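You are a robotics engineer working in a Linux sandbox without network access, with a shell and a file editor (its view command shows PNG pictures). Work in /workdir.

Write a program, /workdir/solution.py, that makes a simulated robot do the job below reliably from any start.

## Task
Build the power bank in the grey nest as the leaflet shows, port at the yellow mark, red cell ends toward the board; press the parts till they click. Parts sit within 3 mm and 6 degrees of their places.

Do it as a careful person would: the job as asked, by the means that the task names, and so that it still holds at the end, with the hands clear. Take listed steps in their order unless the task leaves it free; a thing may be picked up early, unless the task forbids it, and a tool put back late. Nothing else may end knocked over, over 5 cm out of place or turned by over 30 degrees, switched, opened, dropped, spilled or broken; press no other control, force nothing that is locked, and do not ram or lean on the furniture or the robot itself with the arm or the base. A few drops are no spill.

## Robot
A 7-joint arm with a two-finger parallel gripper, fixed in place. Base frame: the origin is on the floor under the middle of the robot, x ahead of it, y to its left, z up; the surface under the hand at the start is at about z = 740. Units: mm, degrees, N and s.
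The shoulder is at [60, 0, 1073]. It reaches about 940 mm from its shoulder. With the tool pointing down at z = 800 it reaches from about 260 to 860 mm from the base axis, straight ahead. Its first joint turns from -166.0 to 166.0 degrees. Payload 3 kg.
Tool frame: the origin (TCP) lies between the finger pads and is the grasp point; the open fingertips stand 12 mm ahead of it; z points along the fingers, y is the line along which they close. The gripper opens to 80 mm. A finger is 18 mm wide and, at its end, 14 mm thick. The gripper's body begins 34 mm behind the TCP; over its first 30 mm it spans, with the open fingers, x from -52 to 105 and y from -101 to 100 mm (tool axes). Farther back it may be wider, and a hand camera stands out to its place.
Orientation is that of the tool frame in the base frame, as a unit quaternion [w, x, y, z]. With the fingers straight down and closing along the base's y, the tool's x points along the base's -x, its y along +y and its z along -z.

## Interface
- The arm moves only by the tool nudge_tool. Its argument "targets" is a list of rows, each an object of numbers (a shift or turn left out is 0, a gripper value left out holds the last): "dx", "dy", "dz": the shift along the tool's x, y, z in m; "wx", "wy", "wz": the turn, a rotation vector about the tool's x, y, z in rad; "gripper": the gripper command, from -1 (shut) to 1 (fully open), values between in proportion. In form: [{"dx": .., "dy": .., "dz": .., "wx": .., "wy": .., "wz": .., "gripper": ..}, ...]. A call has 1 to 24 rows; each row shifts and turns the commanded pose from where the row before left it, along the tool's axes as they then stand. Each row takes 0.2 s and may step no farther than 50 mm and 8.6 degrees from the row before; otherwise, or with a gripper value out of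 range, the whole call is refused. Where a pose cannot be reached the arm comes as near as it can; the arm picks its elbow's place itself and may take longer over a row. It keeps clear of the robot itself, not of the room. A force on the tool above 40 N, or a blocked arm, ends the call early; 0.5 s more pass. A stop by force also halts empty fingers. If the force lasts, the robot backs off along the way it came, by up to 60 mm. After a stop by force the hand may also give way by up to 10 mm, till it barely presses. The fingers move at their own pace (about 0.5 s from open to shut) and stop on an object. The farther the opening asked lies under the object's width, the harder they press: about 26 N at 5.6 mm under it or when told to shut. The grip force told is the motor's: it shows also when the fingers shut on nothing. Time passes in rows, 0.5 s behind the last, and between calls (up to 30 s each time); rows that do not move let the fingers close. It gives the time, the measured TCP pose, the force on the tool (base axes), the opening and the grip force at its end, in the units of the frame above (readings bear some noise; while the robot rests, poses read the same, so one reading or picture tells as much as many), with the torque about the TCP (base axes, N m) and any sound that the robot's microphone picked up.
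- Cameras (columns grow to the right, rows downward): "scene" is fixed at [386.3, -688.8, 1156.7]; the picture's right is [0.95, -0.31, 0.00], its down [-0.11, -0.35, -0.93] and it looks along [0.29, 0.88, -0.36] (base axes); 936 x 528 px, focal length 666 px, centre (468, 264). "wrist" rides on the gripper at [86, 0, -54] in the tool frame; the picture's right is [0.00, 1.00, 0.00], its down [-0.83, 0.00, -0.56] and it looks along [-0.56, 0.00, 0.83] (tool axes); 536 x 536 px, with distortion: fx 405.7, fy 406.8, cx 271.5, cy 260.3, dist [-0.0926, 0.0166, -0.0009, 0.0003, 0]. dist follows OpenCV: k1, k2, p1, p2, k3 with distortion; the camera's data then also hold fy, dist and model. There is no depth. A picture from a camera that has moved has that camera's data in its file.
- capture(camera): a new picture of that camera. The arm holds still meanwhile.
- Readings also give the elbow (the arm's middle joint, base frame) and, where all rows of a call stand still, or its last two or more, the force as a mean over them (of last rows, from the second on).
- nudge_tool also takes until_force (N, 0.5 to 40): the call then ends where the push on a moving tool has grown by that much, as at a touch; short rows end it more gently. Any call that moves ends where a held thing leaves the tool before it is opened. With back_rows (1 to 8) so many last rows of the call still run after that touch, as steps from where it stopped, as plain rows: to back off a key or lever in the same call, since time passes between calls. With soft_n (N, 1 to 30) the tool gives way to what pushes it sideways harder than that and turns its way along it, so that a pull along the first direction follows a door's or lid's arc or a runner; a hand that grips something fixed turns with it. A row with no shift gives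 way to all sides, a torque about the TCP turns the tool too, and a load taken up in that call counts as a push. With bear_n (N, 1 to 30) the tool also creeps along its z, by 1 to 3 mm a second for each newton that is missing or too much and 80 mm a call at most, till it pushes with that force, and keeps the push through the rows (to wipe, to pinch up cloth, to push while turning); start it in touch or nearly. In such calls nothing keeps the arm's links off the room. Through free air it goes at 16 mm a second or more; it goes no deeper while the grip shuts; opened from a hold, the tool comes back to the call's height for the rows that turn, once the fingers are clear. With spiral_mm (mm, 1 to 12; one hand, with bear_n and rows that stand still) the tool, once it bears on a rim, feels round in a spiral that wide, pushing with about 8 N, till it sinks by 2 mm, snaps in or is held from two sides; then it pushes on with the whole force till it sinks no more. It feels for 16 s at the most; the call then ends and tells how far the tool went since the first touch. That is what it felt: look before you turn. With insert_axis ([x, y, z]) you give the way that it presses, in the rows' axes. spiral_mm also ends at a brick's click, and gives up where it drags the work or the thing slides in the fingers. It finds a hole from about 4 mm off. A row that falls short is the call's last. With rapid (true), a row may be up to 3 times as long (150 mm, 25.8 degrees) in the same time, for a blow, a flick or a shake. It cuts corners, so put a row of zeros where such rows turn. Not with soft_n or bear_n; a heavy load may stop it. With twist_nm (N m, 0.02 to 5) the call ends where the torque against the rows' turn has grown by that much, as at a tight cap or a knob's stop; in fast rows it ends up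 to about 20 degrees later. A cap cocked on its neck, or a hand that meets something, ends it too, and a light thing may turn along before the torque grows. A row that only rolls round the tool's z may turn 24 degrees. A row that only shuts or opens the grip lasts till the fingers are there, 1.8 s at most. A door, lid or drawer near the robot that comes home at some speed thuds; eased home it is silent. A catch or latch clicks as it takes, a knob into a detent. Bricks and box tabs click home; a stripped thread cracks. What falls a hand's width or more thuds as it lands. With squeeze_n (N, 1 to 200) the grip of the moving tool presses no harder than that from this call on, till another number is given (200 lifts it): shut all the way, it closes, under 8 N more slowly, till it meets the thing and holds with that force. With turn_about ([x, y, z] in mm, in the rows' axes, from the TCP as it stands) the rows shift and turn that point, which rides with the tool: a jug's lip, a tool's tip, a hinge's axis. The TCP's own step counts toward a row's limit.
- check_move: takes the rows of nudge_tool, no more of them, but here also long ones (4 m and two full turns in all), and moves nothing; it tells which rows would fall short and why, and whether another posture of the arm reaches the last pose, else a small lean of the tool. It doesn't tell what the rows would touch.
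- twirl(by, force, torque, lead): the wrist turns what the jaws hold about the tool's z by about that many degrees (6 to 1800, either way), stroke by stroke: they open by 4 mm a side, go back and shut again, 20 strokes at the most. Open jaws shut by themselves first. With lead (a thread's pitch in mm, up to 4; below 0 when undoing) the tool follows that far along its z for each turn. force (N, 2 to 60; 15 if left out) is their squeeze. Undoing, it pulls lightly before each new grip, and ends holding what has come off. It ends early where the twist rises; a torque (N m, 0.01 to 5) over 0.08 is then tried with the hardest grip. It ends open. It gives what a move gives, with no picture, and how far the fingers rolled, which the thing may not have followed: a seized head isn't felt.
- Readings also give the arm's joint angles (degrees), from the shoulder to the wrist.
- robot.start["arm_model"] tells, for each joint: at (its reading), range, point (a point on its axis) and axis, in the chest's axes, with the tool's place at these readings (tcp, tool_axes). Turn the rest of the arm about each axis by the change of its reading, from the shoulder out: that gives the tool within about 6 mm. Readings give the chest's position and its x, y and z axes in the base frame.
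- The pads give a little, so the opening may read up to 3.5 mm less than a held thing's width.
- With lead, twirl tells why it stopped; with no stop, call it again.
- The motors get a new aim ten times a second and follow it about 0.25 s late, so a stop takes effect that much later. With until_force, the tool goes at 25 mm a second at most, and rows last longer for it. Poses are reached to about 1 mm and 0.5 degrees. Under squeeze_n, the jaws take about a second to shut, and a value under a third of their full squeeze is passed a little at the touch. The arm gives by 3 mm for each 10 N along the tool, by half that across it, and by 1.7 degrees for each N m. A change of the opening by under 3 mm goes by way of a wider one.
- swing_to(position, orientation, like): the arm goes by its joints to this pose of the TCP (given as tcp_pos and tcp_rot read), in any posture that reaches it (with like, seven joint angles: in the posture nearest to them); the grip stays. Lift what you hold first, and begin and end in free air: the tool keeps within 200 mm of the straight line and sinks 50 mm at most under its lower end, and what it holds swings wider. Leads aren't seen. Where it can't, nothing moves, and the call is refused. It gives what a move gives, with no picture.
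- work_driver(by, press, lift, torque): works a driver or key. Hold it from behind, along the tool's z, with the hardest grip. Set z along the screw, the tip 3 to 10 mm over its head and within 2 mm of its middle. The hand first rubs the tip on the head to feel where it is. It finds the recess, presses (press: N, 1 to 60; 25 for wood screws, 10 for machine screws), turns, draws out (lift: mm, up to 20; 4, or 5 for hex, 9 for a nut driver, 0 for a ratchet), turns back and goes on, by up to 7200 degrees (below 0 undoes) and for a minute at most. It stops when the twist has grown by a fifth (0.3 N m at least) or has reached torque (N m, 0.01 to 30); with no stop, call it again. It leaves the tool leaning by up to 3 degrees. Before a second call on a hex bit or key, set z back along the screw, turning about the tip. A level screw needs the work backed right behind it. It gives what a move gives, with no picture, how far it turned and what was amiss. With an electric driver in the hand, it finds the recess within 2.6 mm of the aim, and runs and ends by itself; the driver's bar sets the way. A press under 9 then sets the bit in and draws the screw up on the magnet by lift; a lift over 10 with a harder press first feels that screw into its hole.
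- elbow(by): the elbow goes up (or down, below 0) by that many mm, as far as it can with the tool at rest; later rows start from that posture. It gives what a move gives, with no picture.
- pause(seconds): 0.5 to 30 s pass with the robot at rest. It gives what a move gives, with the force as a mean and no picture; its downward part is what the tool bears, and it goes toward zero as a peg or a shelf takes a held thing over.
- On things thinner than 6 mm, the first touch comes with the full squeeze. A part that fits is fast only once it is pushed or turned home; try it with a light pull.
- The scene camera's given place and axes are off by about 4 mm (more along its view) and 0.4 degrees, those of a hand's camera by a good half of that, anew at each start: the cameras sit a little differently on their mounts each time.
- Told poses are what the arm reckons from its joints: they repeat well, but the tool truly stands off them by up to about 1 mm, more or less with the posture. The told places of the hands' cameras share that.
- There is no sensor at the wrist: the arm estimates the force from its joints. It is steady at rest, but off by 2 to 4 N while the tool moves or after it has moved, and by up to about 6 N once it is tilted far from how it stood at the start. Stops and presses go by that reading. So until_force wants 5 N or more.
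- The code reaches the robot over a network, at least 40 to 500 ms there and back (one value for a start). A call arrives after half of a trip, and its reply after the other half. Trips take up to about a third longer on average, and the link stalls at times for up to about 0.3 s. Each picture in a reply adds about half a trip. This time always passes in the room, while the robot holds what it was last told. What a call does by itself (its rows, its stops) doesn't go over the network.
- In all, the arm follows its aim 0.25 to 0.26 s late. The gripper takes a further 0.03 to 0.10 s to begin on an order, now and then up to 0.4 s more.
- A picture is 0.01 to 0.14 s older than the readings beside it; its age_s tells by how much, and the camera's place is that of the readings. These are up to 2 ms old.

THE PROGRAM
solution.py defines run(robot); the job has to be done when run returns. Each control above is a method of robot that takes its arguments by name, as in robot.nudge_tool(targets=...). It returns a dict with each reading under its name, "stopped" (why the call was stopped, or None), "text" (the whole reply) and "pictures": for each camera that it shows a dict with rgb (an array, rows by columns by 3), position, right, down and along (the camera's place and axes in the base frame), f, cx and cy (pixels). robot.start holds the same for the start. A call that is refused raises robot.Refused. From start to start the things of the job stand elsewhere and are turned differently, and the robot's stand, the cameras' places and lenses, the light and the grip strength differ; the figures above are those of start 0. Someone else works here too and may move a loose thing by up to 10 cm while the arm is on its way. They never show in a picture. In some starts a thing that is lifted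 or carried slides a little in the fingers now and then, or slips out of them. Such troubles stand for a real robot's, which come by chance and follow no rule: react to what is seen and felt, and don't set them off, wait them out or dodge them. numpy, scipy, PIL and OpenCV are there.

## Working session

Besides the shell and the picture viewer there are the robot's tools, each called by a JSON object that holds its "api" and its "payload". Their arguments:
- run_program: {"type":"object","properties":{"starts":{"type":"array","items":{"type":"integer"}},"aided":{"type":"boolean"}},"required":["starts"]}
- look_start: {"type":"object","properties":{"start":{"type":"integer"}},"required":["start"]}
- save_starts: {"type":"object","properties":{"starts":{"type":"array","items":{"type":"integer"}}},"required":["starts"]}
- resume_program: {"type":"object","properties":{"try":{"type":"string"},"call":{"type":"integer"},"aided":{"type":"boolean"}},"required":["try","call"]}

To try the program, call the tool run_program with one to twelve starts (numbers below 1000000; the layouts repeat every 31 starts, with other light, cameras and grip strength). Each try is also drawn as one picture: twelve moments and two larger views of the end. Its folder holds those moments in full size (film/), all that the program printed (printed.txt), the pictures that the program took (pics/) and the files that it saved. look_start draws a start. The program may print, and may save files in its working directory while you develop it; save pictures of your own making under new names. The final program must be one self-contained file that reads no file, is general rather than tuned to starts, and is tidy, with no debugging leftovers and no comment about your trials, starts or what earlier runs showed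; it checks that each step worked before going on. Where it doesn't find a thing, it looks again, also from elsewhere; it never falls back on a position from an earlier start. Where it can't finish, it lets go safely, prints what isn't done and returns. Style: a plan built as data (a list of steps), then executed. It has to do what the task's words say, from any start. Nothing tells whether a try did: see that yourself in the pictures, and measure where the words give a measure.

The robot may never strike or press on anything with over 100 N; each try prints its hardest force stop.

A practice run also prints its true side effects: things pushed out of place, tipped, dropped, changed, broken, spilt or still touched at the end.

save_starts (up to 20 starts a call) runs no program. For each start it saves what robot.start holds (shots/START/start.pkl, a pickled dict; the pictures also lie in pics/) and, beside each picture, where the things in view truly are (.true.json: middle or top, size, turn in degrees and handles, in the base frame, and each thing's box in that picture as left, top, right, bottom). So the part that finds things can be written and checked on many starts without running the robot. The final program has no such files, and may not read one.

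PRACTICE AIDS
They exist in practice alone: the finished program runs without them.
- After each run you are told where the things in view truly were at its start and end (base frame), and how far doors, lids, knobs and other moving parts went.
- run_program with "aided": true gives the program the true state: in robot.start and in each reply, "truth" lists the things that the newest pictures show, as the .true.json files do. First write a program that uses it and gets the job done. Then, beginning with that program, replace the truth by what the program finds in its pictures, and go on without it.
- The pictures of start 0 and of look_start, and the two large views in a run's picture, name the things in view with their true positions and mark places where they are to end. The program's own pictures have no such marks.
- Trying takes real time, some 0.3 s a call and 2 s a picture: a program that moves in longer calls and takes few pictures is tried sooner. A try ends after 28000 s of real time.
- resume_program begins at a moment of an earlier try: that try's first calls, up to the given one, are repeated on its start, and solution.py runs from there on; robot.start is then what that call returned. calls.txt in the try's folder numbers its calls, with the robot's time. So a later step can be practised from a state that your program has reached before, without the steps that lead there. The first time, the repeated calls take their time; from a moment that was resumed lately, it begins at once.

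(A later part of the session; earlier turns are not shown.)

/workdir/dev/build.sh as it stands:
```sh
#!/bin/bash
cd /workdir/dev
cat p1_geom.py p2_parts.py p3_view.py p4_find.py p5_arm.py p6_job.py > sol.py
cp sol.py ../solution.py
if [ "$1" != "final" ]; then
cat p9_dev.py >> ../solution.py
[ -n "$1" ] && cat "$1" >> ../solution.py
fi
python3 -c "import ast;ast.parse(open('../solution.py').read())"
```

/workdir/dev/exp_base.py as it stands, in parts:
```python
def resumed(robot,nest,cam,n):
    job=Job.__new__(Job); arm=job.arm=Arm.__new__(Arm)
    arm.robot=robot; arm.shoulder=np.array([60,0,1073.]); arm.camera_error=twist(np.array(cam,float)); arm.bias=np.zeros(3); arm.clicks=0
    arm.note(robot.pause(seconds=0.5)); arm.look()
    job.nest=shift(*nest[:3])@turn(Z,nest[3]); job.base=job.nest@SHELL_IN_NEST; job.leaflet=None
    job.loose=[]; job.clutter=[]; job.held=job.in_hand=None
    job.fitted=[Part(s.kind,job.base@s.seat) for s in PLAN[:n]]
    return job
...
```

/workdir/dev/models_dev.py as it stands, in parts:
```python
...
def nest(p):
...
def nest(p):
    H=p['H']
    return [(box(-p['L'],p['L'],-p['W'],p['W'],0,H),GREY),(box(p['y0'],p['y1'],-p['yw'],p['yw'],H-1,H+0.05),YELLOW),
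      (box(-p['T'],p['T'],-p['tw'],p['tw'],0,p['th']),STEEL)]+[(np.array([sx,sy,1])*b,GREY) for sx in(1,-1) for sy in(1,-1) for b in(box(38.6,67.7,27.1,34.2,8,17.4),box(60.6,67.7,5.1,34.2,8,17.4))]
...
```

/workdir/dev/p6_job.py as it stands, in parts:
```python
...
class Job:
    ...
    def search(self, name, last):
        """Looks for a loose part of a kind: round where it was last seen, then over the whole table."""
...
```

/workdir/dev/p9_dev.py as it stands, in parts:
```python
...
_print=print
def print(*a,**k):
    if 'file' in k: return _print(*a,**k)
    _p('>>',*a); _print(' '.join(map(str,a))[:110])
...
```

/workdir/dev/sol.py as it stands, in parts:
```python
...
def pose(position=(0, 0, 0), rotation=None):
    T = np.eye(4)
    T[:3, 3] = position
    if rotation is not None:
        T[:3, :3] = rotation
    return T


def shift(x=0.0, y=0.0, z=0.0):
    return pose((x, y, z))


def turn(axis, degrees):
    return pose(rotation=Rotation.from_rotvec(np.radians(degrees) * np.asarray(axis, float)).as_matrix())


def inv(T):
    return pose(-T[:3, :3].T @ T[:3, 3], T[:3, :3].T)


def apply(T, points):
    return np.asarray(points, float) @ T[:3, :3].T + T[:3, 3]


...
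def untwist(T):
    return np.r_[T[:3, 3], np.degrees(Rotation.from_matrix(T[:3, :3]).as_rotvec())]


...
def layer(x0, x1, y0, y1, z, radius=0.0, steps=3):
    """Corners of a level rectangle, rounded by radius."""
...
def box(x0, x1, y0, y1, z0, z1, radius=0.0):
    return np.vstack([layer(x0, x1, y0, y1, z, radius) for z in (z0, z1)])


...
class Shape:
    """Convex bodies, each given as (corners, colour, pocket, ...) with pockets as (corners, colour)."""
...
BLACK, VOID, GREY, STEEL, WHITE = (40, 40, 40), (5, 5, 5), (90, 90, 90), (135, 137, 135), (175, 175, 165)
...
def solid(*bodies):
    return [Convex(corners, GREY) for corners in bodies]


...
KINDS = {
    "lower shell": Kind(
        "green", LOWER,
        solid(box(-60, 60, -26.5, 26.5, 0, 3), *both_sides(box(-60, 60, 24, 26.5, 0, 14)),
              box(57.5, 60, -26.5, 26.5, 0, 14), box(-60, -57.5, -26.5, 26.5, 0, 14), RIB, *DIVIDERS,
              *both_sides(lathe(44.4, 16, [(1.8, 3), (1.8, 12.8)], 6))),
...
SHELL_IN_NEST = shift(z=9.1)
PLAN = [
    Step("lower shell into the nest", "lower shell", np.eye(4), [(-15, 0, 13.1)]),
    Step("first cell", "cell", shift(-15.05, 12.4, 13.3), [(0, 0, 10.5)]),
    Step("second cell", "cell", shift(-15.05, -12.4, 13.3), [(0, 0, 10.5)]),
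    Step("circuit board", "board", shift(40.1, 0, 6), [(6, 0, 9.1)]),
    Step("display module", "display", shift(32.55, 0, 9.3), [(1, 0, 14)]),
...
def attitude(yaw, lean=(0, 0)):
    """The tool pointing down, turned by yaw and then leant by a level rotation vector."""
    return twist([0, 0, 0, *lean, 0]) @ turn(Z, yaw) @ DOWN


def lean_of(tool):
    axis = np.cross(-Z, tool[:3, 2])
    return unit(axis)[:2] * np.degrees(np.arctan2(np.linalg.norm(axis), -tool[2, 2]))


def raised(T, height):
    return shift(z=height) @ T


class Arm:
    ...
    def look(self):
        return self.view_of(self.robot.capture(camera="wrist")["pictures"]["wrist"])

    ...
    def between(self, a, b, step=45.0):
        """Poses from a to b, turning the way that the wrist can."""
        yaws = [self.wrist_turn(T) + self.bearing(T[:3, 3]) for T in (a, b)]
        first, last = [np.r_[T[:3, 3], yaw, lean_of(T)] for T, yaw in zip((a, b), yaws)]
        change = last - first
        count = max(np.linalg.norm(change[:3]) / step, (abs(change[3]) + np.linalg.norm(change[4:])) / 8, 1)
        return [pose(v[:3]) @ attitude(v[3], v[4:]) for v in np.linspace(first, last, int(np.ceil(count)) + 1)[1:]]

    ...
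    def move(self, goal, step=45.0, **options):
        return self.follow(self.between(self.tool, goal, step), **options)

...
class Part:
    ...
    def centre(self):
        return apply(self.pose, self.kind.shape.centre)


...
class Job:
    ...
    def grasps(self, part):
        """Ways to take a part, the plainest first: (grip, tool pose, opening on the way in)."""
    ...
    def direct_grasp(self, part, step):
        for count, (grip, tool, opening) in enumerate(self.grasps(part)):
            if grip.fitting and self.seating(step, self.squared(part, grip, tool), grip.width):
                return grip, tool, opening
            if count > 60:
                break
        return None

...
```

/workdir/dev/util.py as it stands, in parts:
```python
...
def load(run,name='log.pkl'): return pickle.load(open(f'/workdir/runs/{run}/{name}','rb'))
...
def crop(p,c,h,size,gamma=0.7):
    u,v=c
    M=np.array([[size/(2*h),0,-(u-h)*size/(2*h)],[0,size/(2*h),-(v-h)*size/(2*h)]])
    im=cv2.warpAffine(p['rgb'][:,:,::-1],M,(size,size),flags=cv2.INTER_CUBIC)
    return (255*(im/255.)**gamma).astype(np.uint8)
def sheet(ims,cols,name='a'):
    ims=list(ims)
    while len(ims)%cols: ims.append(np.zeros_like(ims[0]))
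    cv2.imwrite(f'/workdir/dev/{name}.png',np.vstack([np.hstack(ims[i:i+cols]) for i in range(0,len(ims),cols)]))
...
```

```bash
cd /workdir/runs; for s in 2 4 6 7 12; do echo == $s; grep -E "^   (cell|leaflet)|^CAL" 016_start$s/log.txt | cut -c1-330; tail -n 3 016_start$s/log.txt | cut -c1-150; done; grep -h -A12 "PICKED cell" 016_start16/log.txt | cut -c1-150 | sed -n 14,30p;  grep -hE "press n[0-9]{2}" 016_start{0,9,16}/log.txt | cut -c1-120
```

```text
== 2
CAL [678.97, 38.81, 740.39] yaw -90.00 tilt 0.2 [ 0.67  2.51 -3.59 -0.39  0.25  0.11] 0.75
   cell [710.38, 223.41, 751.39] yaw -132.23 tilt 3.7 
   cell [825.77, 372.32, 747.4] yaw 164.73 tilt 0.4 
   leaflet ('[839.05, 95.3, 740.0] yaw 3.55 tilt 0.0', array([  -1.        , -220.95348835,    0.        ]), array([195.        , 217.98777419, 267.        ])) clutter [[639.0, -262.0], [639.0, -262.0], [741.0, 257.0], [739.0, 269.0]]
  PIC 27 dbias [-0.04  0.29  0.32]
DONE first cell
>> Stopped: the cell cannot be reached. Not done: second cell, circuit board, display module, upper shell, push button.
== 4
CAL [730.65, 190.07, 740.02] yaw -90.05 tilt 0.2 [ 0.87  0.3  -0.87 -0.01  0.02  0.09] 0.82
   cell [864.24, 282.85, 749.69] yaw -129.60 tilt 0.2 
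   cell [769.99, 380.49, 751.48] yaw -59.76 tilt 0.1 
   leaflet ('[929.13, 165.94, 740.0] yaw -3.35 tilt 0.0', array([  -1.        , -219.03906529,    0.        ]), array([195.        , 234.89541399, 267.        ])) clutter [[691.0, -110.0], [555.0, -524.0], [691.0, -110.0], [805.0, 398.0]]
  PIC 27 dbias [-0.17 -0.17  0.13]
DONE first cell
>> Stopped: the cell cannot be reached. Not done: second cell, circuit board, display module, upper shell, push button.
== 6
CAL [681.04, 140.09, 740.78] yaw -90.03 tilt 0.1 [ 0.1  -2.93 -1.87 -0.   -0.07 -0.16] 0.8
   cell [856.17, 240.06, 748.95] yaw -122.46 tilt 0.3 
   cell [644.32, 422.47, 742.43] yaw -41.70 tilt 0.6 
   leaflet ('[891.98, 100.3, 740.0] yaw 0.83 tilt 0.0', array([  -1.        , -201.91126464,    0.        ]), array([195.        , 230.09474741, 267.        ])) clutter [[642.0, -160.0], [566.0, -564.0], [642.0, -161.0], [733.0, 291.0]]
  PIC 18 dbias [-0.16  0.02 -0.16]
DONE lower shell into the nest
>> Stopped: the cell cannot be reached. Not done: first cell, second cell, circuit board, display module, upper shell, push button.
== 7
CAL [681.38, 188.67, 741.01] yaw -90.10 tilt 0.1 [-0.9   1.71 -1.42  0.04 -0.02 -0.1 ] 0.8
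   cell [813.03, 474.32, 746.95] yaw 114.06 tilt 0.5 
   cell [725.79, 326.85, 749.41] yaw -164.76 tilt 0.6 
   leaflet ('[861.03, 187.34, 740.0] yaw -1.77 tilt 0.0', array([  -1.        , -200.41395668,    0.        ]), array([195.        , 233.47415719, 267.        ])) clutter [[641.0, -111.0], [814.0, -509.0], [575.0, -527.0], [641.0, -112.0], [171.0, 369.0], [659.0, 464.0]]
  PIC 27 dbias [ 0.3  -0.04 -0.21]
DONE first cell
>> Stopped: the cell cannot be reached. Not done: second cell, circuit board, display module, upper shell, push button.
== 12
CAL [678.75, 140.18, 740.86] yaw -90.05 tilt 0.1 [ 1.43  0.37 -1.43 -0.19 -0.12  0.01] 0.77
   cell [766.86, 205.21, 746.2] yaw -27.93 tilt 0.7 
   cell [714.78, 508.21, 748.94] yaw -124.59 tilt 1.0 
   leaflet ('[885.89, 94.25, 740.0] yaw -1.69 tilt 0.0', array([  -1.        , -220.44951362,    0.        ]), array([195.        , 215.23659215, 267.        ])) clutter [[640.0, -160.0], [818.0, -543.0], [575.0, -556.0], [639.0, -161.0], [780.0, 263.0], [784.0, 268.0], [786.0, 250.0]]
  PIC 18 dbias [0.01 0.09 0.07]
DONE lower shell into the nest
>> Stopped: the cell cannot be reached. Not done: first cell, second cell, circuit board, display module, upper shell, push button.
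--
PICKED cell lean [-0.7  0.4] turn 119 stretch 673 fitting True
  t172.5 carry_out n4 at [714.1, 367.9, 786.6] err [-0.5, 0.3, 0.3, -0.0, -0.0, -0.1] F [-1.9, -1.6, -2.2] op 69.3 gf 35.8 
  PIC 31 dbias [ 0.1  -0.31 -0.11]
    fit check_hold cell q 0.79 d [ 0.12 -0.27 -0.1   0.71 -0.    0.04] -> [713.71, 367.96, 774.94] yaw -121.71 tilt 0.4
  !! {'stopped in row 2': 'the held thing left the tool; the commanded pose is now the measured one'}
  t174.9 travel n2 at [713.6, 367.2, 802.8] err [-0.6, -0.4, -0.1, -0.0, -0.1, -0.0] F [0.4, -0.1, 0.2] op 0.0 gf 26.1  J [22.3, 57.4, 10.5, 70.2, -11
RETRY second cell stopped in row 2: the held thing left the tool; the commanded pose is now the measured one
  t179.4 travel n16 at [626.5, 318.6, 957.5] err [-0.3, -0.2, -0.5, 0.1, -0.2, 0.2] F [1.8, -0.6, -0.4] op 80.0 gf 0.0  J [36.5, 24.4, -7.9, 102.4, 4.
  PIC 32 dbias [0.02 0.5  0.21]
>> DROP cell from [714. 368.] stop [714. 367.] [([702.0, 359.0, 757.0], 22)]
NEST [679.17606896 138.89461111]
  t181.3 travel n2 at [629.7, 318.3, 933.4] err [0.1, -0.2, 0.2, -0.2, 0.3, -0.2] F [0.3, 0.5, -0.2] op 80.0 gf 0.1  J [36.1, 27.0, -7.6, 102.1, 4.4, 
  PIC 33 dbias [-0.03 -0.41 -0.03]
--
PICKED cell lean [-0.1  0.3] turn 88 stretch 655 fitting True
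  t196.4 carry_out n4 at [701.7, 357.9, 789.0] err [0.0, 0.0, 0.2, -0.0, 0.0, 0.0] F [0.7, -0.9, -0.1] op 69.3 gf 35.9 
  t112.5 press n38 at [681.0, 155.4, 775.2] err [0.6, -0.0, 10.8, -0.0, -0.2, 0.1] F [-5.7, -1.8, 19.1] op 0.0 gf 17.9 {
  t177.9 press n38 at [694.8, 155.0, 785.0] err [1.4, -0.3, 9.3, 0.1, -0.2, -0.1] F [-2.1, -2.3, 16.2] op 0.0 gf 19.0 {'
  t256.9 press n37 at [670.1, 154.8, 785.4] err [1.6, -0.4, 9.6, 0.2, -0.4, -0.1] F [-1.1, -0.8, 17.1] op 0.0 gf 17.6 {'
  t319.2 press n39 at [679.9, 94.7, 774.9] err [0.0, 0.2, 8.2, -0.1, -0.1, 0.1] F [-4.2, -1.3, 18.5] op 13.0 gf 23.5 {'u
  t387.8 press n40 at [680.8, 106.5, 785.2] err [0.5, -0.3, 9.9, 0.2, -0.2, -0.3] F [-4.3, -2.8, 19.8] op 0.0 gf 20.1 {'
  t455.2 press n39 at [681.2, 140.3, 789.9] err [0.9, -0.1, 10.4, 0.2, -0.3, -0.0] F [-4.2, -1.8, 19.2] op 0.0 gf 21.1 {
  t529.0 press n38 at [665.0, 108.8, 796.3] err [0.6, -0.1, 11.6, -0.0, -0.3, 0.3] F [-4.4, -0.9, 20.4] op 0.0 gf 18.2 {
  t104.3 press n38 at [680.5, -145.5, 775.5] err [0.3, -0.0, 10.0, 0.0, 0.0, 0.0] F [-5.8, 0.7, 18.0] op 0.0 gf 33.8 {'u
  t158.9 press n39 at [694.5, -145.8, 786.0] err [1.2, -0.1, 9.2, 0.2, -0.3, -0.1] F [-3.5, -0.1, 16.8] op 0.0 gf 33.8 {
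  t212.2 press n38 at [669.1, -145.7, 785.7] err [1.7, -0.1, 8.4, 0.2, -0.2, 0.1] F [-4.4, 0.0, 17.3] op 0.0 gf 32.5 {'u
  t271.7 press n39 at [680.0, -207.9, 777.5] err [0.2, -0.7, 9.6, -0.1, 0.1, 0.4] F [-6.4, 1.0, 17.8] op 0.0 gf 34.1 {'u
  t335.3 press n38 at [681.2, -194.3, 785.5] err [1.4, -0.1, 9.5, -0.1, -0.1, -0.2] F [-4.9, 0.3, 18.2] op 0.0 gf 34.1 {
  t389.2 press n38 at [680.8, -160.7, 791.5] err [1.4, -0.2, 10.9, 0.0, -0.2, -0.1] F [-4.9, 1.4, 20.8] op 0.0 gf 33.7 {
  t467.0 press n38 at [664.3, -193.5, 796.9] err [0.6, -0.8, 9.5, 0.3, -0.3, 0.1] F [-6.3, 1.6, 17.7] op 0.0 gf 32.0 {'u
  t89.7 press n38 at [679.2, 154.4, 775.4] err [0.2, 0.1, 11.0, 0.2, 0.1, 0.2] F [-7.2, -3.2, 19.6] op 0.0 gf 27.5 {'unt
  t145.4 press n38 at [693.2, 153.9, 785.9] err [1.2, -0.1, 10.2, 0.2, -0.5, -0.1] F [-2.5, -3.5, 14.6] op 0.0 gf 25.4 {
  t235.0 press n38 at [668.2, 154.9, 785.9] err [1.9, 0.1, 9.8, 0.2, -0.3, 0.0] F [-1.6, -1.2, 15.3] op 0.0 gf 25.9 {'un
  t286.4 press n40 at [679.9, 93.7, 777.8] err [1.2, 0.3, 11.0, -0.2, -0.2, -0.0] F [-5.8, -0.5, 17.7] op 0.0 gf 28.2 {'
  t342.2 press n38 at [679.2, 105.6, 785.1] err [0.9, -0.1, 9.6, 0.2, 0.5, 0.1] F [-3.2, -2.1, 16.1] op 0.0 gf 27.7 {'un
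  t400.4 press n38 at [679.5, 139.0, 790.0] err [1.1, -0.1, 10.1, 0.0, -0.3, 0.1] F [-5.8, -2.8, 16.8] op 0.0 gf 27.0 {'
  t457.0 press n39 at [663.3, 107.9, 795.4] err [1.1, 0.5, 10.9, 0.2, -0.2, 0.2] F [-5.4, -1.1, 17.6] op 0.0 gf 26.0 {'u
```

```bash
cd /workdir/dev; sed -n '/PICKED board/,/DONE circuit/p' ../runs/016_start0/log.txt | grep -v trim | cut -c1-140 | tail -22; cat > off.py <<'E'
import json,glob,pickle,sys,time
from sol import *
NAMES={'lower shell':'lower shell','battery cell':'cell','circuit board':'board','display module':'display','upper shell':'upper shell','push button':'button'}
def things(s):
    out={}
    for f in sorted(glob.glob(f'/workdir/shots/{s}/pics/*.true.json')):
        for t in json.load(open(f))['things']: out[(t['name'],tuple(t['centre']))]=t
    return list(out.values())
class R: pass
def job_of(s):
    r=R(); r.start=pickle.load(open(f'/workdir/shots/{s}/start.pkl','rb')); job=Job(r)
    T=things(s); hold=[t for t in T if 'holder' in t['name']]
    for t in T:
        P=shift(*t['centre'])@turn(Z,t['yaw'])
        if t['name'] in NAMES:
            k=KINDS[NAMES[t['name']]]; P=P@pose(-k.shape.centre)
            lo=apply(P,k.shape.corners)[:,2].min()
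            if abs(lo-740)<1.2: P=shift(z=740-lo)@P
            job.loose.append(Part(NAMES[t['name']],P))
        elif 'leaf' in t['name']:
            job.leaflet=(Shape([(np.vstack([layer(-1,195,-215,215,0),layer(133,140,-215,215,267)]),WHITE)]),shift(*t['centre'][:2],740)@turn(Z,t['yaw']+90)@shift(-90))
        else:
            a,b,c=np.array(t['size'])/2; job.clutter.append((solid(box(-a,a,-b,b,-c,c+1)),P))
    job.nest=shift(hold[0]['centre'][0]+40,hold[0]['centre'][1]+300,741)@turn(Z,-90) if hold and abs(hold[0]['yaw']+90)<1 else shift(680,-160,741)@turn(Z,-90)
    job.base=job.nest@SHELL_IN_NEST
    return job
if __name__=='__main__':
  for s in range(31):
    job=job_of(s); out=[]
    for step in PLAN:
        c=[p for p in job.loose if p.name==step.kind]
        if not c: out.append(step.kind+' ?'); continue
        part=min(c,key=lambda p:np.linalg.norm(p.centre-job.arm.shoulder))
        d=job.direct_grasp(part,step); g=d or next(job.grasps(part),None)
        r=np.linalg.norm(part.centre[:2]-[60,0])
        if g is None: out.append(f'{step.kind} r{r:.0f} NONE')
        elif d is None or np.linalg.norm(lean_of(g[1]))>1: out.append(f"{step.kind} r{r:.0f} {'direct' if d else 'fetch'} lean {np.linalg.norm(lean_of(g[1])):.0f}")
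        job.loose.remove(part); job.fitted.append(Part(part.name,job.base@step.seat))
    print(s,out,flush=True)
E
export OMP_NUM_THREADS=1 OPENBLAS_NUM_THREADS=1; time python3 off.py
```

```text
    fit check_hold board q 0.76 d [-0.12  0.37  0.09 -0.45  0.02 -0.18] -> [604.73, -45.82, 759.78] yaw -136.67 tilt 0.1
  t278.4 travel n2 at [599.8, -51.2, 797.5] err [0.2, -0.2, -0.1, -0.1, -0.1, 0.0] F [0.4, 0.3, -0.2] op 13.0 gf 26.0  J [-7.3, 26.9, 1.6, 1
  t281.9 travel n10 at [681.2, 92.8, 796.6] err [0.2, 0.1, -0.1, 0.1, -0.2, -0.4] F [1.0, -1.2, 1.0] op 13.0 gf 26.1  J [-3.5, 37.6, 12.0, 1
  PIC 43 dbias [ 0.27 -0.28  0.32]
    fit check_hold board q 0.74 d [-0.04  0.42 -0.   -0.44  0.06 -0.13] -> [681.38, 99.77, 780.32] yaw -90.47 tilt 0.5
    fit measure_build whole q 0.67 d [-0.56  0.7  -0.32  0.22 -0.29  0.03] -> [680.44, 140.79, 749.71] yaw -90.04 tilt 0.6
  t285.0 insert n3 at [680.3, 93.0, 784.1] err [-0.2, -0.4, 0.9, -0.0, 0.1, 0.0] F [0.0, -0.1, 1.5] op 13.0 gf 26.3 {'until_force': 8}
  PIC 44 dbias [-0.42  0.41 -0.11]
    fit check_hold board q 0.58 d [ 0.32  0.36 -0.28 -0.24  0.19 -0.14] -> [679.77, 100.3, 767.59] yaw -89.97 tilt 0.7
    fit measure_build whole q 0.64 d [-0.44 -0.06  0.12  0.13 -0.16  0.12] -> [680.02, 140.75, 749.83] yaw -89.92 tilt 0.8
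  t297.4 insert n7 at [679.6, 93.7, 774.9] err [-0.5, 0.1, 0.0, -0.4, 0.0, -0.0] F [0.8, -0.8, 1.7] op 13.0 gf 26.4 {'until_force': 12}
  PIC 45 dbias [ 0.22 -0.32  0.27]
  t300.0 let_go n0 at [680.1, 93.2, 775.4] err [] F [2.5, -0.6, 0.9] op 18.5 gf 0.0 
  t302.3 let_go n4 at [679.4, 93.8, 800.2] err [-0.7, 0.6, -0.2, 0.1, 0.1, 0.0] F [0.3, -0.7, -1.3] op 18.5 gf 0.1 
  t304.2 travel n2 at [679.7, 94.3, 806.4] err [-0.2, -0.3, -0.2, 0.4, 0.1, 0.1] F [1.1, 0.0, -0.1] op 12.8 gf 22.9  J [-3.1, 36.4, 11.8, 10
  PIC 46 dbias [ 0.13  0.46 -0.34]
  t307.3 press n3 at [680.5, 94.0, 785.0] err [0.6, -0.5, 1.3, -0.2, -0.4, 0.1] F [1.5, 0.4, 4.2] op 13.0 gf 23.7 {'until_force': 10}
  t319.2 press n39 at [679.9, 94.7, 774.9] err [0.0, 0.2, 8.2, -0.1, -0.1, 0.1] F [-4.2, -1.3, 18.5] op 13.0 gf 23.5 {'until_force': 30.0}
  t321.8 press n5 at [679.7, 94.7, 803.5] err [-0.2, 0.2, -8.2, -0.1, 0.4, -0.2] F [-0.4, 0.1, 0.1] op 13.0 gf 23.5 
  t323.9 press n0 at [679.6, 94.7, 803.5] err [] F [0.5, 0.3, 0.8] op 59.5 gf 0.1 
  PIC 47 dbias [-0.18 -0.34  0.27]
DONE circuit board
0 ['cell r831 direct lean 20']
1 ['lower shell r540 fetch lean 0', 'upper shell r684 NONE']
2 ['cell r848 direct lean 28']
3 []
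4 ['cell r802 direct lean 4', 'cell r851 fetch lean 20']
5 []
6 ['cell r829 direct lean 20']
7 ['cell r884 direct lean 40']
8 []
9 ['button r876 fetch lean 36']
10 ['cell r817 direct lean 20']
11 []
12 ['cell r733 direct lean 4', 'cell r827 fetch lean 8']
13 ['upper shell r552 NONE']
14 ['cell r811 direct lean 8']
15 ['display r835 direct lean 24']
16 []
17 ['cell r796 direct lean 4', 'cell r812 direct lean 8', 'upper shell r800 direct lean 8']
18 ['cell r809 direct lean 8', 'board r622 NONE']
19 ['cell r847 direct lean 24']
20 ['lower shell r476 fetch lean 0', 'cell r858 direct lean 24', 'upper shell r620 NONE']
21 ['cell r820 direct lean 16', 'cell r864 NONE', 'button r791 direct lean 4']
22 ['upper shell r812 direct lean 8']
23 ['cell r854 direct lean 24']
24 ['cell r844 direct lean 20']
25 ['cell r867 fetch lean 24']
26 ['board r622 NONE']
27 ['cell r797 direct lean 4', 'cell r845 fetch lean 16']
28 []
29 ['cell r835 fetch lean 12']
30 ['cell r852 direct lean 28', 'display r826 direct lean 12']
real	0m50.942s
user	0m50.710s
sys	0m0.261s
```

```bash
cd /workdir/dev; cat > show.py <<'E'
import sys
from util import *
# show.py run n1,n2,.. [half] [cols] [cx cy]
r=sys.argv[1]; ns=[int(x) for x in sys.argv[2].split(',')]; h=int(sys.argv[3]) if len(sys.argv)>3 else 268; cols=int(sys.argv[4]) if len(sys.argv)>4 else 3
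c=(int(sys.argv[5]),int(sys.argv[6])) if len(sys.argv)>6 else (268,268)
P,L=load(r,'dev.pkl'); ims=[]
for n in ns:
    ims.append(crop(P[n][0],c,h,420)); cv2.putText(ims[-1],f'{n}',(5,15),0,.5,(255,255,255))
sheet(ims,cols)
E
python3 show.py 016_start0 44,45,46,47,51,52 130 3 268 300; python3 - <<'E'
from util import *
T=load('016_start0','truth.pkl')
for n,t in T:
    if 44<=n<=52: print(n,[(x['centre'],x['yaw'],x['tilt']) for x in t if 'board' in x['name']])
E
```

```text
44 [([679.0, 100.0, 773.0], -90.0, 1)]
45 [([679.0, 101.0, 764.0], -90.0, 1)]
46 [([679.0, 97.0, 782.0], -90.0, 38)]
47 [([680.0, 100.0, 762.0], -90.0, 0)]
48 [([680.0, 100.0, 762.0], -90.0, 0)]
49 [([680.0, 100.0, 762.0], -90.0, 0)]
50 [([680.0, 100.0, 762.0], -90.0, 0)]
51 [([680.0, 100.0, 762.0], -90.0, 0)]
52 [([680.0, 100.0, 762.0], -90.0, 0)]
```

View /workdir/dev/a.png

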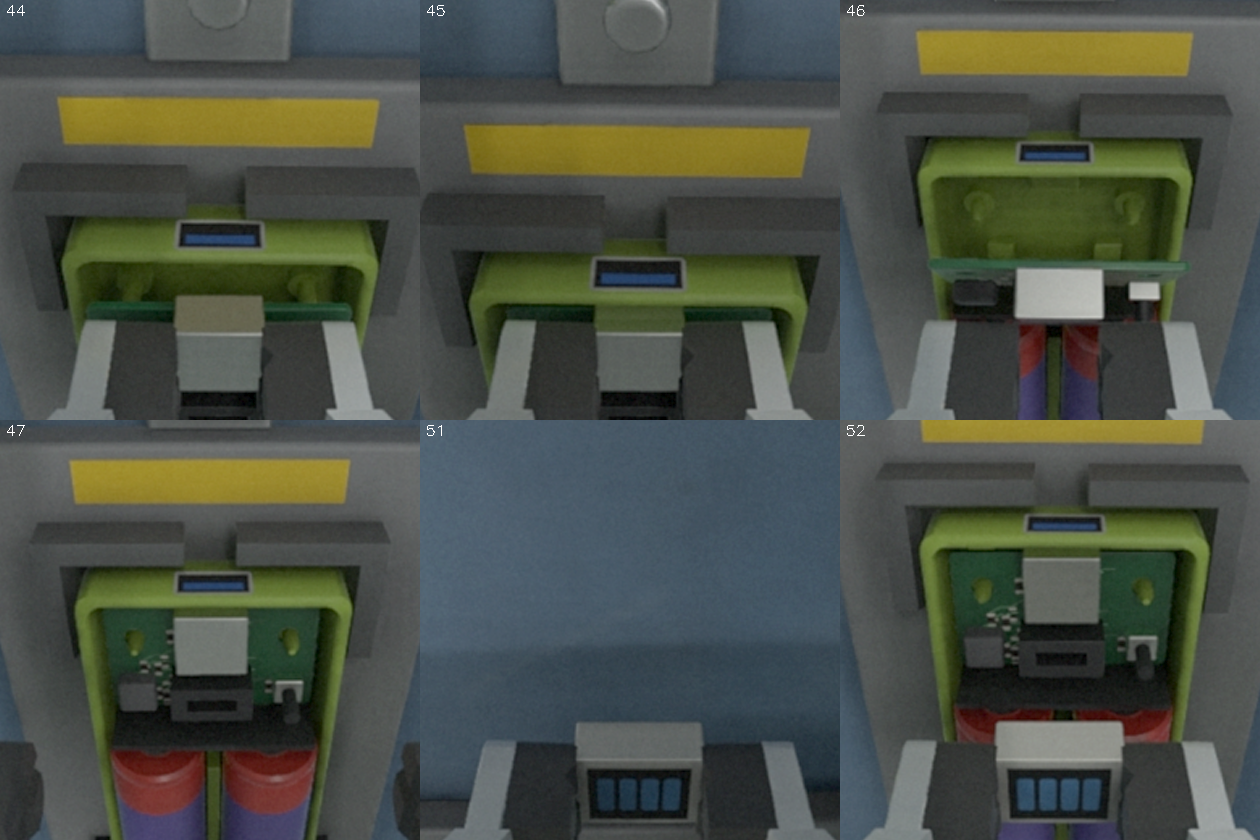

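```bash
cd /workdir/dev; grep -E " (29[7-9]|30[0-4])\.[0-9] s" ../runs/016_start0/calls.txt | tr '\n' ';'; grep CAL ../runs/016_start0/log.txt; cat > exp1.py <<'E'
def run(robot):
    job=resumed(robot,[680,140.7,741.0,-90],[0,0,0,0,0,0],3); arm=job.arm
    def tb(tag):
        arm.look(); print(tag,np.round(arm.tool[:3,3],1),arm.opening,arm.force,[(x['centre'],x['tilt']) for x in arm.truth if 'board' in x['name']])
    tb('open')
    for i in range(6):
        arm.move(raised(arm.tool,4),8); tb(i)
    pickle.dump((_PICS,_LOG),open('dev.pkl','wb'))
E
cat exp_base.py exp1.py > x.py; ./build.sh x.py
```

```text
144 297.4 s nudge_tool;145 297.9 s capture;146 300.0 s nudge_tool;147 302.3 s nudge_tool;148 304.2 s nudge_tool;149 304.6 s capture;CAL [680.97, 140.37, 740.61] yaw -90.04 tilt 0.1 [-0.35  0.19 -3.25 -0.19  0.05 -0.23] 0.76
```

{"api": "resume_program", "payload": {"try": "016_start0", "call": 146, "aided": true}}

```text
start 0: the program ran to its end; ended at 317 s after 15 calls; force stops 0; side effects: none; picture: runs/017_start0/film.png
truly, at the start (base frame, mm): lower shell middle [603.0, 339.0, 749.0], turned -137.0 degrees; circuit board middle [605.0, -47.0, 746.0], turned -137.0 degrees; battery cell middle [840.0, 288.0, 750.0], turned -11.0 degrees; battery cell middle [711.0, 444.0, 750.0], turned -80.0 degrees; display module middle [587.0, 126.0, 747.0], turned -2.0 degrees; upper shell middle [781.0, -25.0, 749.0], turned 136.0 degrees; push button middle [664.0, -243.0, 747.0], turned 67.0 degrees; small parts holder middle [640.0, -160.0, 744.0], turned -90.0 degrees
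truly, at the end (base frame, mm): lower shell middle [679.0, 141.0, 759.0], turned -90.0 degrees; circuit board middle [679.0, 101.0, 762.0], turned -90.0 degrees; battery cell middle [667.0, 156.0, 763.0], turned -90.0 degrees; battery cell middle [692.0, 156.0, 763.0], turned -90.0 degrees; display module middle [587.0, 126.0, 747.0], turned -2.0 degrees; upper shell middle [781.0, -25.0, 749.0], turned 136.0 degrees; push button middle [664.0, -243.0, 747.0], turned 67.0 degrees; small parts holder middle [640.0, -160.0, 744.0], turned -90.0 degrees; cell rest middle [755.0, 360.0, 743.0], turned -90.0 degrees; power bank leaflet middle [980.0, 38.0, 873.0], turned -90.0 degrees
open [680.1  93.6 775. ] 18.5 [ 2.1 -0.4  0.8] [([679.0, 101.0, 762.0], 0)]
0 [679.8  93.7 778.8] 19.0 [1.1 0.  0.7] [([679.0, 101.0, 762.0], 0)]
1 [679.7  93.9 782.6] 19.0 [0.6 0.8 0.1] [([679.0, 101.0, 762.0], 0)]
2 [679.8  93.9 787. ] 19.0 [ 0.8 -0.4  0.6] [([679.0, 101.0, 762.0], 0)]
3 [679.7  94.  791.1] 19.0 [ 0.3  0.3 -0.1] [([679.0, 101.0, 762.0], 0)]
4 [679.7  94.  795.1] 19.0 [ 0.3 -0.5 -0.4] [([679.0, 101.0, 762.0], 0)]
5 [679.6  93.9 799. ] 19.0 [ 0.6 -0.2  0. ] [([679.0, 101.0, 762.0], 0)]
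```

```bash
cd /workdir/dev; python3 show.py 017_start0 1,2,3,4,5,7 110 3 268 330
```

```text
(no output)
```

View /workdir/dev/a.png

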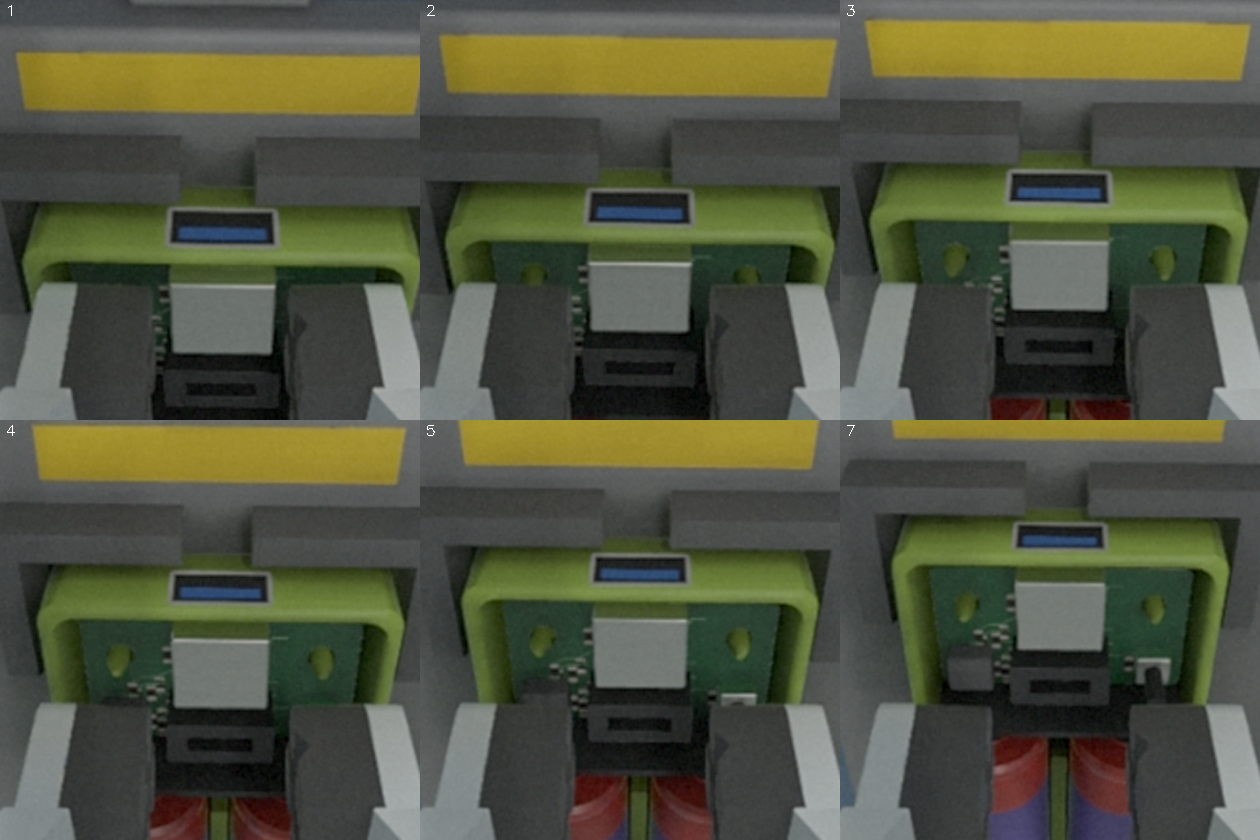

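```bash
cd /workdir/dev; grep -h "fit check_hold" ../runs/016*/log.txt ../runs/009*/printed.txt | sed 's/.*check_hold //; s/ ->.*//' | python3 -c "
import sys,re,numpy as np
for l in sys.stdin:
    q=float(l.split(' q ')[1].split()[0]); d=np.array(re.search(r'\[(.*)\]',l).group(1).split(),float)
    if q<0.6 or np.abs(d[:3]).max()>0.7 or np.abs(d[3:]).max()>1.5: print(l.strip())
"; cat > exp1.py <<'E'
def run(robot):
    rng=np.random.default_rng(1); out=[]
    def cur(r):
        w,x,y,z=r['tcp_rot']; return pose(r['tcp_pos'],Rotation.from_quat([x,y,z,w]).as_matrix())
    aim=[cur(robot.start)]
    def go(ps,still=3):
        rows=[]
        for a,b in zip(aim+ps,ps):
            v=untwist(inv(a)@b); rows.append(dict(zip(("dx","dy","dz","wx","wy","wz"),map(float,np.r_[v[:3]/1000,np.radians(v[3:])]))))
        rows+=[{'dx':0.}]*still
        for i in range(0,len(rows),24): r=robot.nudge_tool(targets=rows[i:i+24])
        aim[0]=ps[-1]; T=cur(r); return np.r_[(T@shift(z=12))[:3,3]-(aim[0]@shift(z=12))[:3,3],untwist(pose(rotation=T[:3,:3]@aim[0][:3,:3].T))[3:]]
    arm=Arm(robot); G=shift(600,120,830)@attitude(90)
    go(arm.between(aim[0],G))
    for k in range(36):
        mode=k%3
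        a=rng.uniform(0,2*np.pi); S=shift(40*np.cos(a),40*np.sin(a),24)@G@turn(Z,rng.uniform(-15,15))
        go(arm.between(aim[0],S,30),0); g=shift(*rng.uniform(-1,1,2))@G
        e0=go(arm.between(aim[0],raised(g,24),20)+[raised(g,17),raised(g,11)])
        if mode==0: e1=e0
        elif mode==1: e1=go([shift(r*np.cos(t),r*np.sin(t),11)@g for r,t in zip(np.linspace(2,0,11),np.arange(11)*np.pi/2)])
        else: e1=go([shift(r*s,r*s,11)@g for r,s in zip(np.linspace(1.6,0,9),(-1)**np.arange(9))])
        e2=go([raised(g,h) for h in np.arange(10,-0.1,-1)])
        out.append((mode,e0,e1,e2))
    for m in range(3):
        for j in (1,2,3):
            E=np.array([o[j] for o in out if o[0]==m]); _print(m,j,E.mean(0).round(2),E.std(0).round(2))
E
./build.sh exp1.py
```

```text
cell q 0.48 d [-0.22  0.48 -0.32  0.12  0.01  0.67]
board q 0.58 d [ 0.32  0.36 -0.28 -0.24  0.19 -0.14]
display q 0.90 d [-0.49  0.29  0.07  0.26 -2.16  0.09]
display q 0.90 d [-0.3   0.31  0.05  0.07 -1.67  0.17]
display q 0.97 d [-0.55  0.32  0.14 -0.02 -2.06  0.03]
button q 0.91 d [-0.93  0.3   0.21  0.66 -0.19  0.01]
button q 0.97 d [-0.9   0.37  0.2   0.4  -0.01  0.01]
display q 0.96 d [-0.84  0.12  0.35 -0.12 -0.93 -0.08]
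button q 0.72 d [-0.91 -0.04  0.04  0.64 -0.83 -0.  ]
button q 0.89 d [-1.17  0.14  0.31  0.05 -0.55  0.02]
button q 0.89 d [-0.8   0.09  0.07 -0.25  0.49  0.  ]
cell q 0.52 d [0.25 0.19 0.16 0.2  0.01 1.4 ]
cell q 0.58 d [-0.07 -0.07 -0.03  0.21  0.    0.45]
cell q 0.59 d [ 0.32 -0.54 -0.52  0.37  0.01  0.82]
board q 0.53 d [ 0.19 -0.26 -0.34  0.03 -0.18  0.42]
display q 0.79 d [-0.18 -0.33 -0.25  0.07 -2.1  -0.08]
display q 0.90 d [-0.57 -0.33 -0.    0.11 -2.2  -0.02]
button q 0.82 d [-0.84 -0.38 -0.1   0.73 -5.49 -0.  ]
cell q 0.58 d [-0.07 -0.02 -0.15 -0.08  0.    0.45]
cell q 0.59 d [-0.13 -0.09  0.31  0.25  0.   -0.08]
board q 0.51 d [ 0.19 -0.1  -0.19  1.14 -0.03  1.2 ]
```

{"api": "run_program", "payload": {"starts": [0,18], "aided": true}}

```text
start 0: the program ran to its end; ended at 358 s after 133 calls; force stops 0; side effects: none; picture: runs/018_start0/film.png
truly, at the start (base frame, mm): lower shell middle [603.0, 339.0, 749.0], turned -137.0 degrees; circuit board middle [605.0, -47.0, 746.0], turned -137.0 degrees; battery cell middle [840.0, 288.0, 750.0], turned -11.0 degrees; battery cell middle [711.0, 444.0, 750.0], turned -80.0 degrees; display module middle [587.0, 126.0, 747.0], turned -2.0 degrees; upper shell middle [781.0, -25.0, 749.0], turned 136.0 degrees; push button middle [664.0, -243.0, 747.0], turned 67.0 degrees; small parts holder middle [640.0, -160.0, 744.0], turned -90.0 degrees
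truly, at the end (base frame, mm): lower shell middle [603.0, 339.0, 749.0], turned -137.0 degrees; circuit board middle [605.0, -47.0, 746.0], turned -137.0 degrees; battery cell middle [840.0, 288.0, 750.0], turned -11.0 degrees; battery cell middle [711.0, 444.0, 750.0], turned -80.0 degrees; display module middle [587.0, 126.0, 747.0], turned -2.0 degrees; upper shell middle [781.0, -25.0, 749.0], turned 136.0 degrees; push button middle [664.0, -243.0, 747.0], turned 67.0 degrees; small parts holder middle [640.0, -160.0, 744.0], turned -90.0 degrees; cell rest middle [755.0, 360.0, 743.0], turned -90.0 degrees; power bank leaflet middle [980.0, 38.0, 873.0], turned -90.0 degrees
0 1 [-0.13  0.08  0.37  0.09 -0.07  0.02] [0.27 0.2  0.28 0.1  0.1  0.14]
0 2 [-0.13  0.08  0.37  0.09 -0.07  0.02] [0.27 0.2  0.28 0.1  0.1  0.14]
0 3 [ 0.02  0.19  0.32  0.09 -0.07  0.03] [0.27 0.32 0.28 0.1  0.1  0.14]
1 1 [-0.07  0.15  0.27  0.09 -0.11 -0.  ] [0.46 0.29 0.25 0.07 0.08 0.17]
1 2 [ 0.11  0.16  0.29  0.1  -0.1  -0.  ] [0.27 0.28 0.18 0.08 0.08 0.17]
1 3 [ 0.12 -0.    0.36  0.1  -0.1  -0.  ] [0.22 0.28 0.25 0.08 0.08 0.17]
2 1 [ 0.01  0.16  0.25  0.07 -0.09  0.03] [0.28 0.18 0.27 0.08 0.1  0.2 ]
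2 2 [-0.03  0.12  0.33  0.07 -0.09  0.03] [0.28 0.18 0.18 0.08 0.1  0.2 ]
2 3 [ 0.16  0.17  0.43  0.07 -0.09  0.03] [0.33 0.32 0.24 0.08 0.1  0.2 ]

start 18: the program ran to its end; ended at 351 s after 133 calls; force stops 0; side effects: none; picture: runs/018_start18/film.png
truly, at the start (base frame, mm): lower shell middle [590.0, 22.0, 749.0], turned -22.0 degrees; circuit board middle [674.0, -99.0, 746.0], turned 109.0 degrees; battery cell middle [642.0, 228.0, 750.0], turned 20.0 degrees; battery cell middle [839.0, 219.0, 750.0], turned 70.0 degrees; display module middle [795.0, -26.0, 747.0], turned -127.0 degrees; upper shell middle [486.0, -155.0, 749.0], turned -137.0 degrees; push button middle [761.0, -278.0, 747.0], turned 61.0 degrees
truly, at the end (base frame, mm): lower shell middle [590.0, 22.0, 749.0], turned -22.0 degrees; circuit board middle [674.0, -99.0, 746.0], turned 109.0 degrees; battery cell middle [642.0, 228.0, 750.0], turned 20.0 degrees; battery cell middle [839.0, 219.0, 750.0], turned 70.0 degrees; display module middle [795.0, -26.0, 747.0], turned -127.0 degrees; upper shell middle [486.0, -155.0, 749.0], turned -137.0 degrees; push button middle [761.0, -278.0, 747.0], turned 61.0 degrees; cell rest middle [805.0, 310.0, 743.0], turned -90.0 degrees; small parts holder middle [690.0, -210.0, 744.0], turned -90.0 degrees; power bank leaflet middle [1015.0, -1.0, 873.0], turned -88.0 degrees
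0 1 [ 0.59 -0.3   0.42 -0.01 -0.09 -0.09] [0.33 0.18 0.2  0.09 0.09 0.15]
0 2 [ 0.59 -0.3   0.42 -0.01 -0.09 -0.09] [0.33 0.18 0.2  0.09 0.09 0.15]
0 3 [ 0.81 -0.16  0.57 -0.02 -0.11 -0.09] [0.35 0.3  0.28 0.08 0.08 0.15]
1 1 [ 0.41 -0.24  0.36  0.02 -0.06 -0.05] [0.41 0.24 0.35 0.16 0.12 0.13]
1 2 [ 0.61 -0.19  0.41  0.02 -0.06 -0.05] [0.31 0.29 0.19 0.16 0.12 0.13]
1 3 [ 0.67 -0.33  0.47  0.01 -0.07 -0.05] [0.22 0.33 0.23 0.16 0.12 0.13]
2 1 [ 0.47 -0.31  0.47 -0.07 -0.16 -0.07] [0.26 0.31 0.27 0.15 0.1  0.13]
2 2 [ 0.51 -0.29  0.38 -0.09 -0.14 -0.07] [0.19 0.21 0.19 0.13 0.1  0.13]
2 3 [ 0.7  -0.12  0.56 -0.09 -0.16 -0.07] [0.23 0.22 0.21 0.13 0.1  0.13]
```

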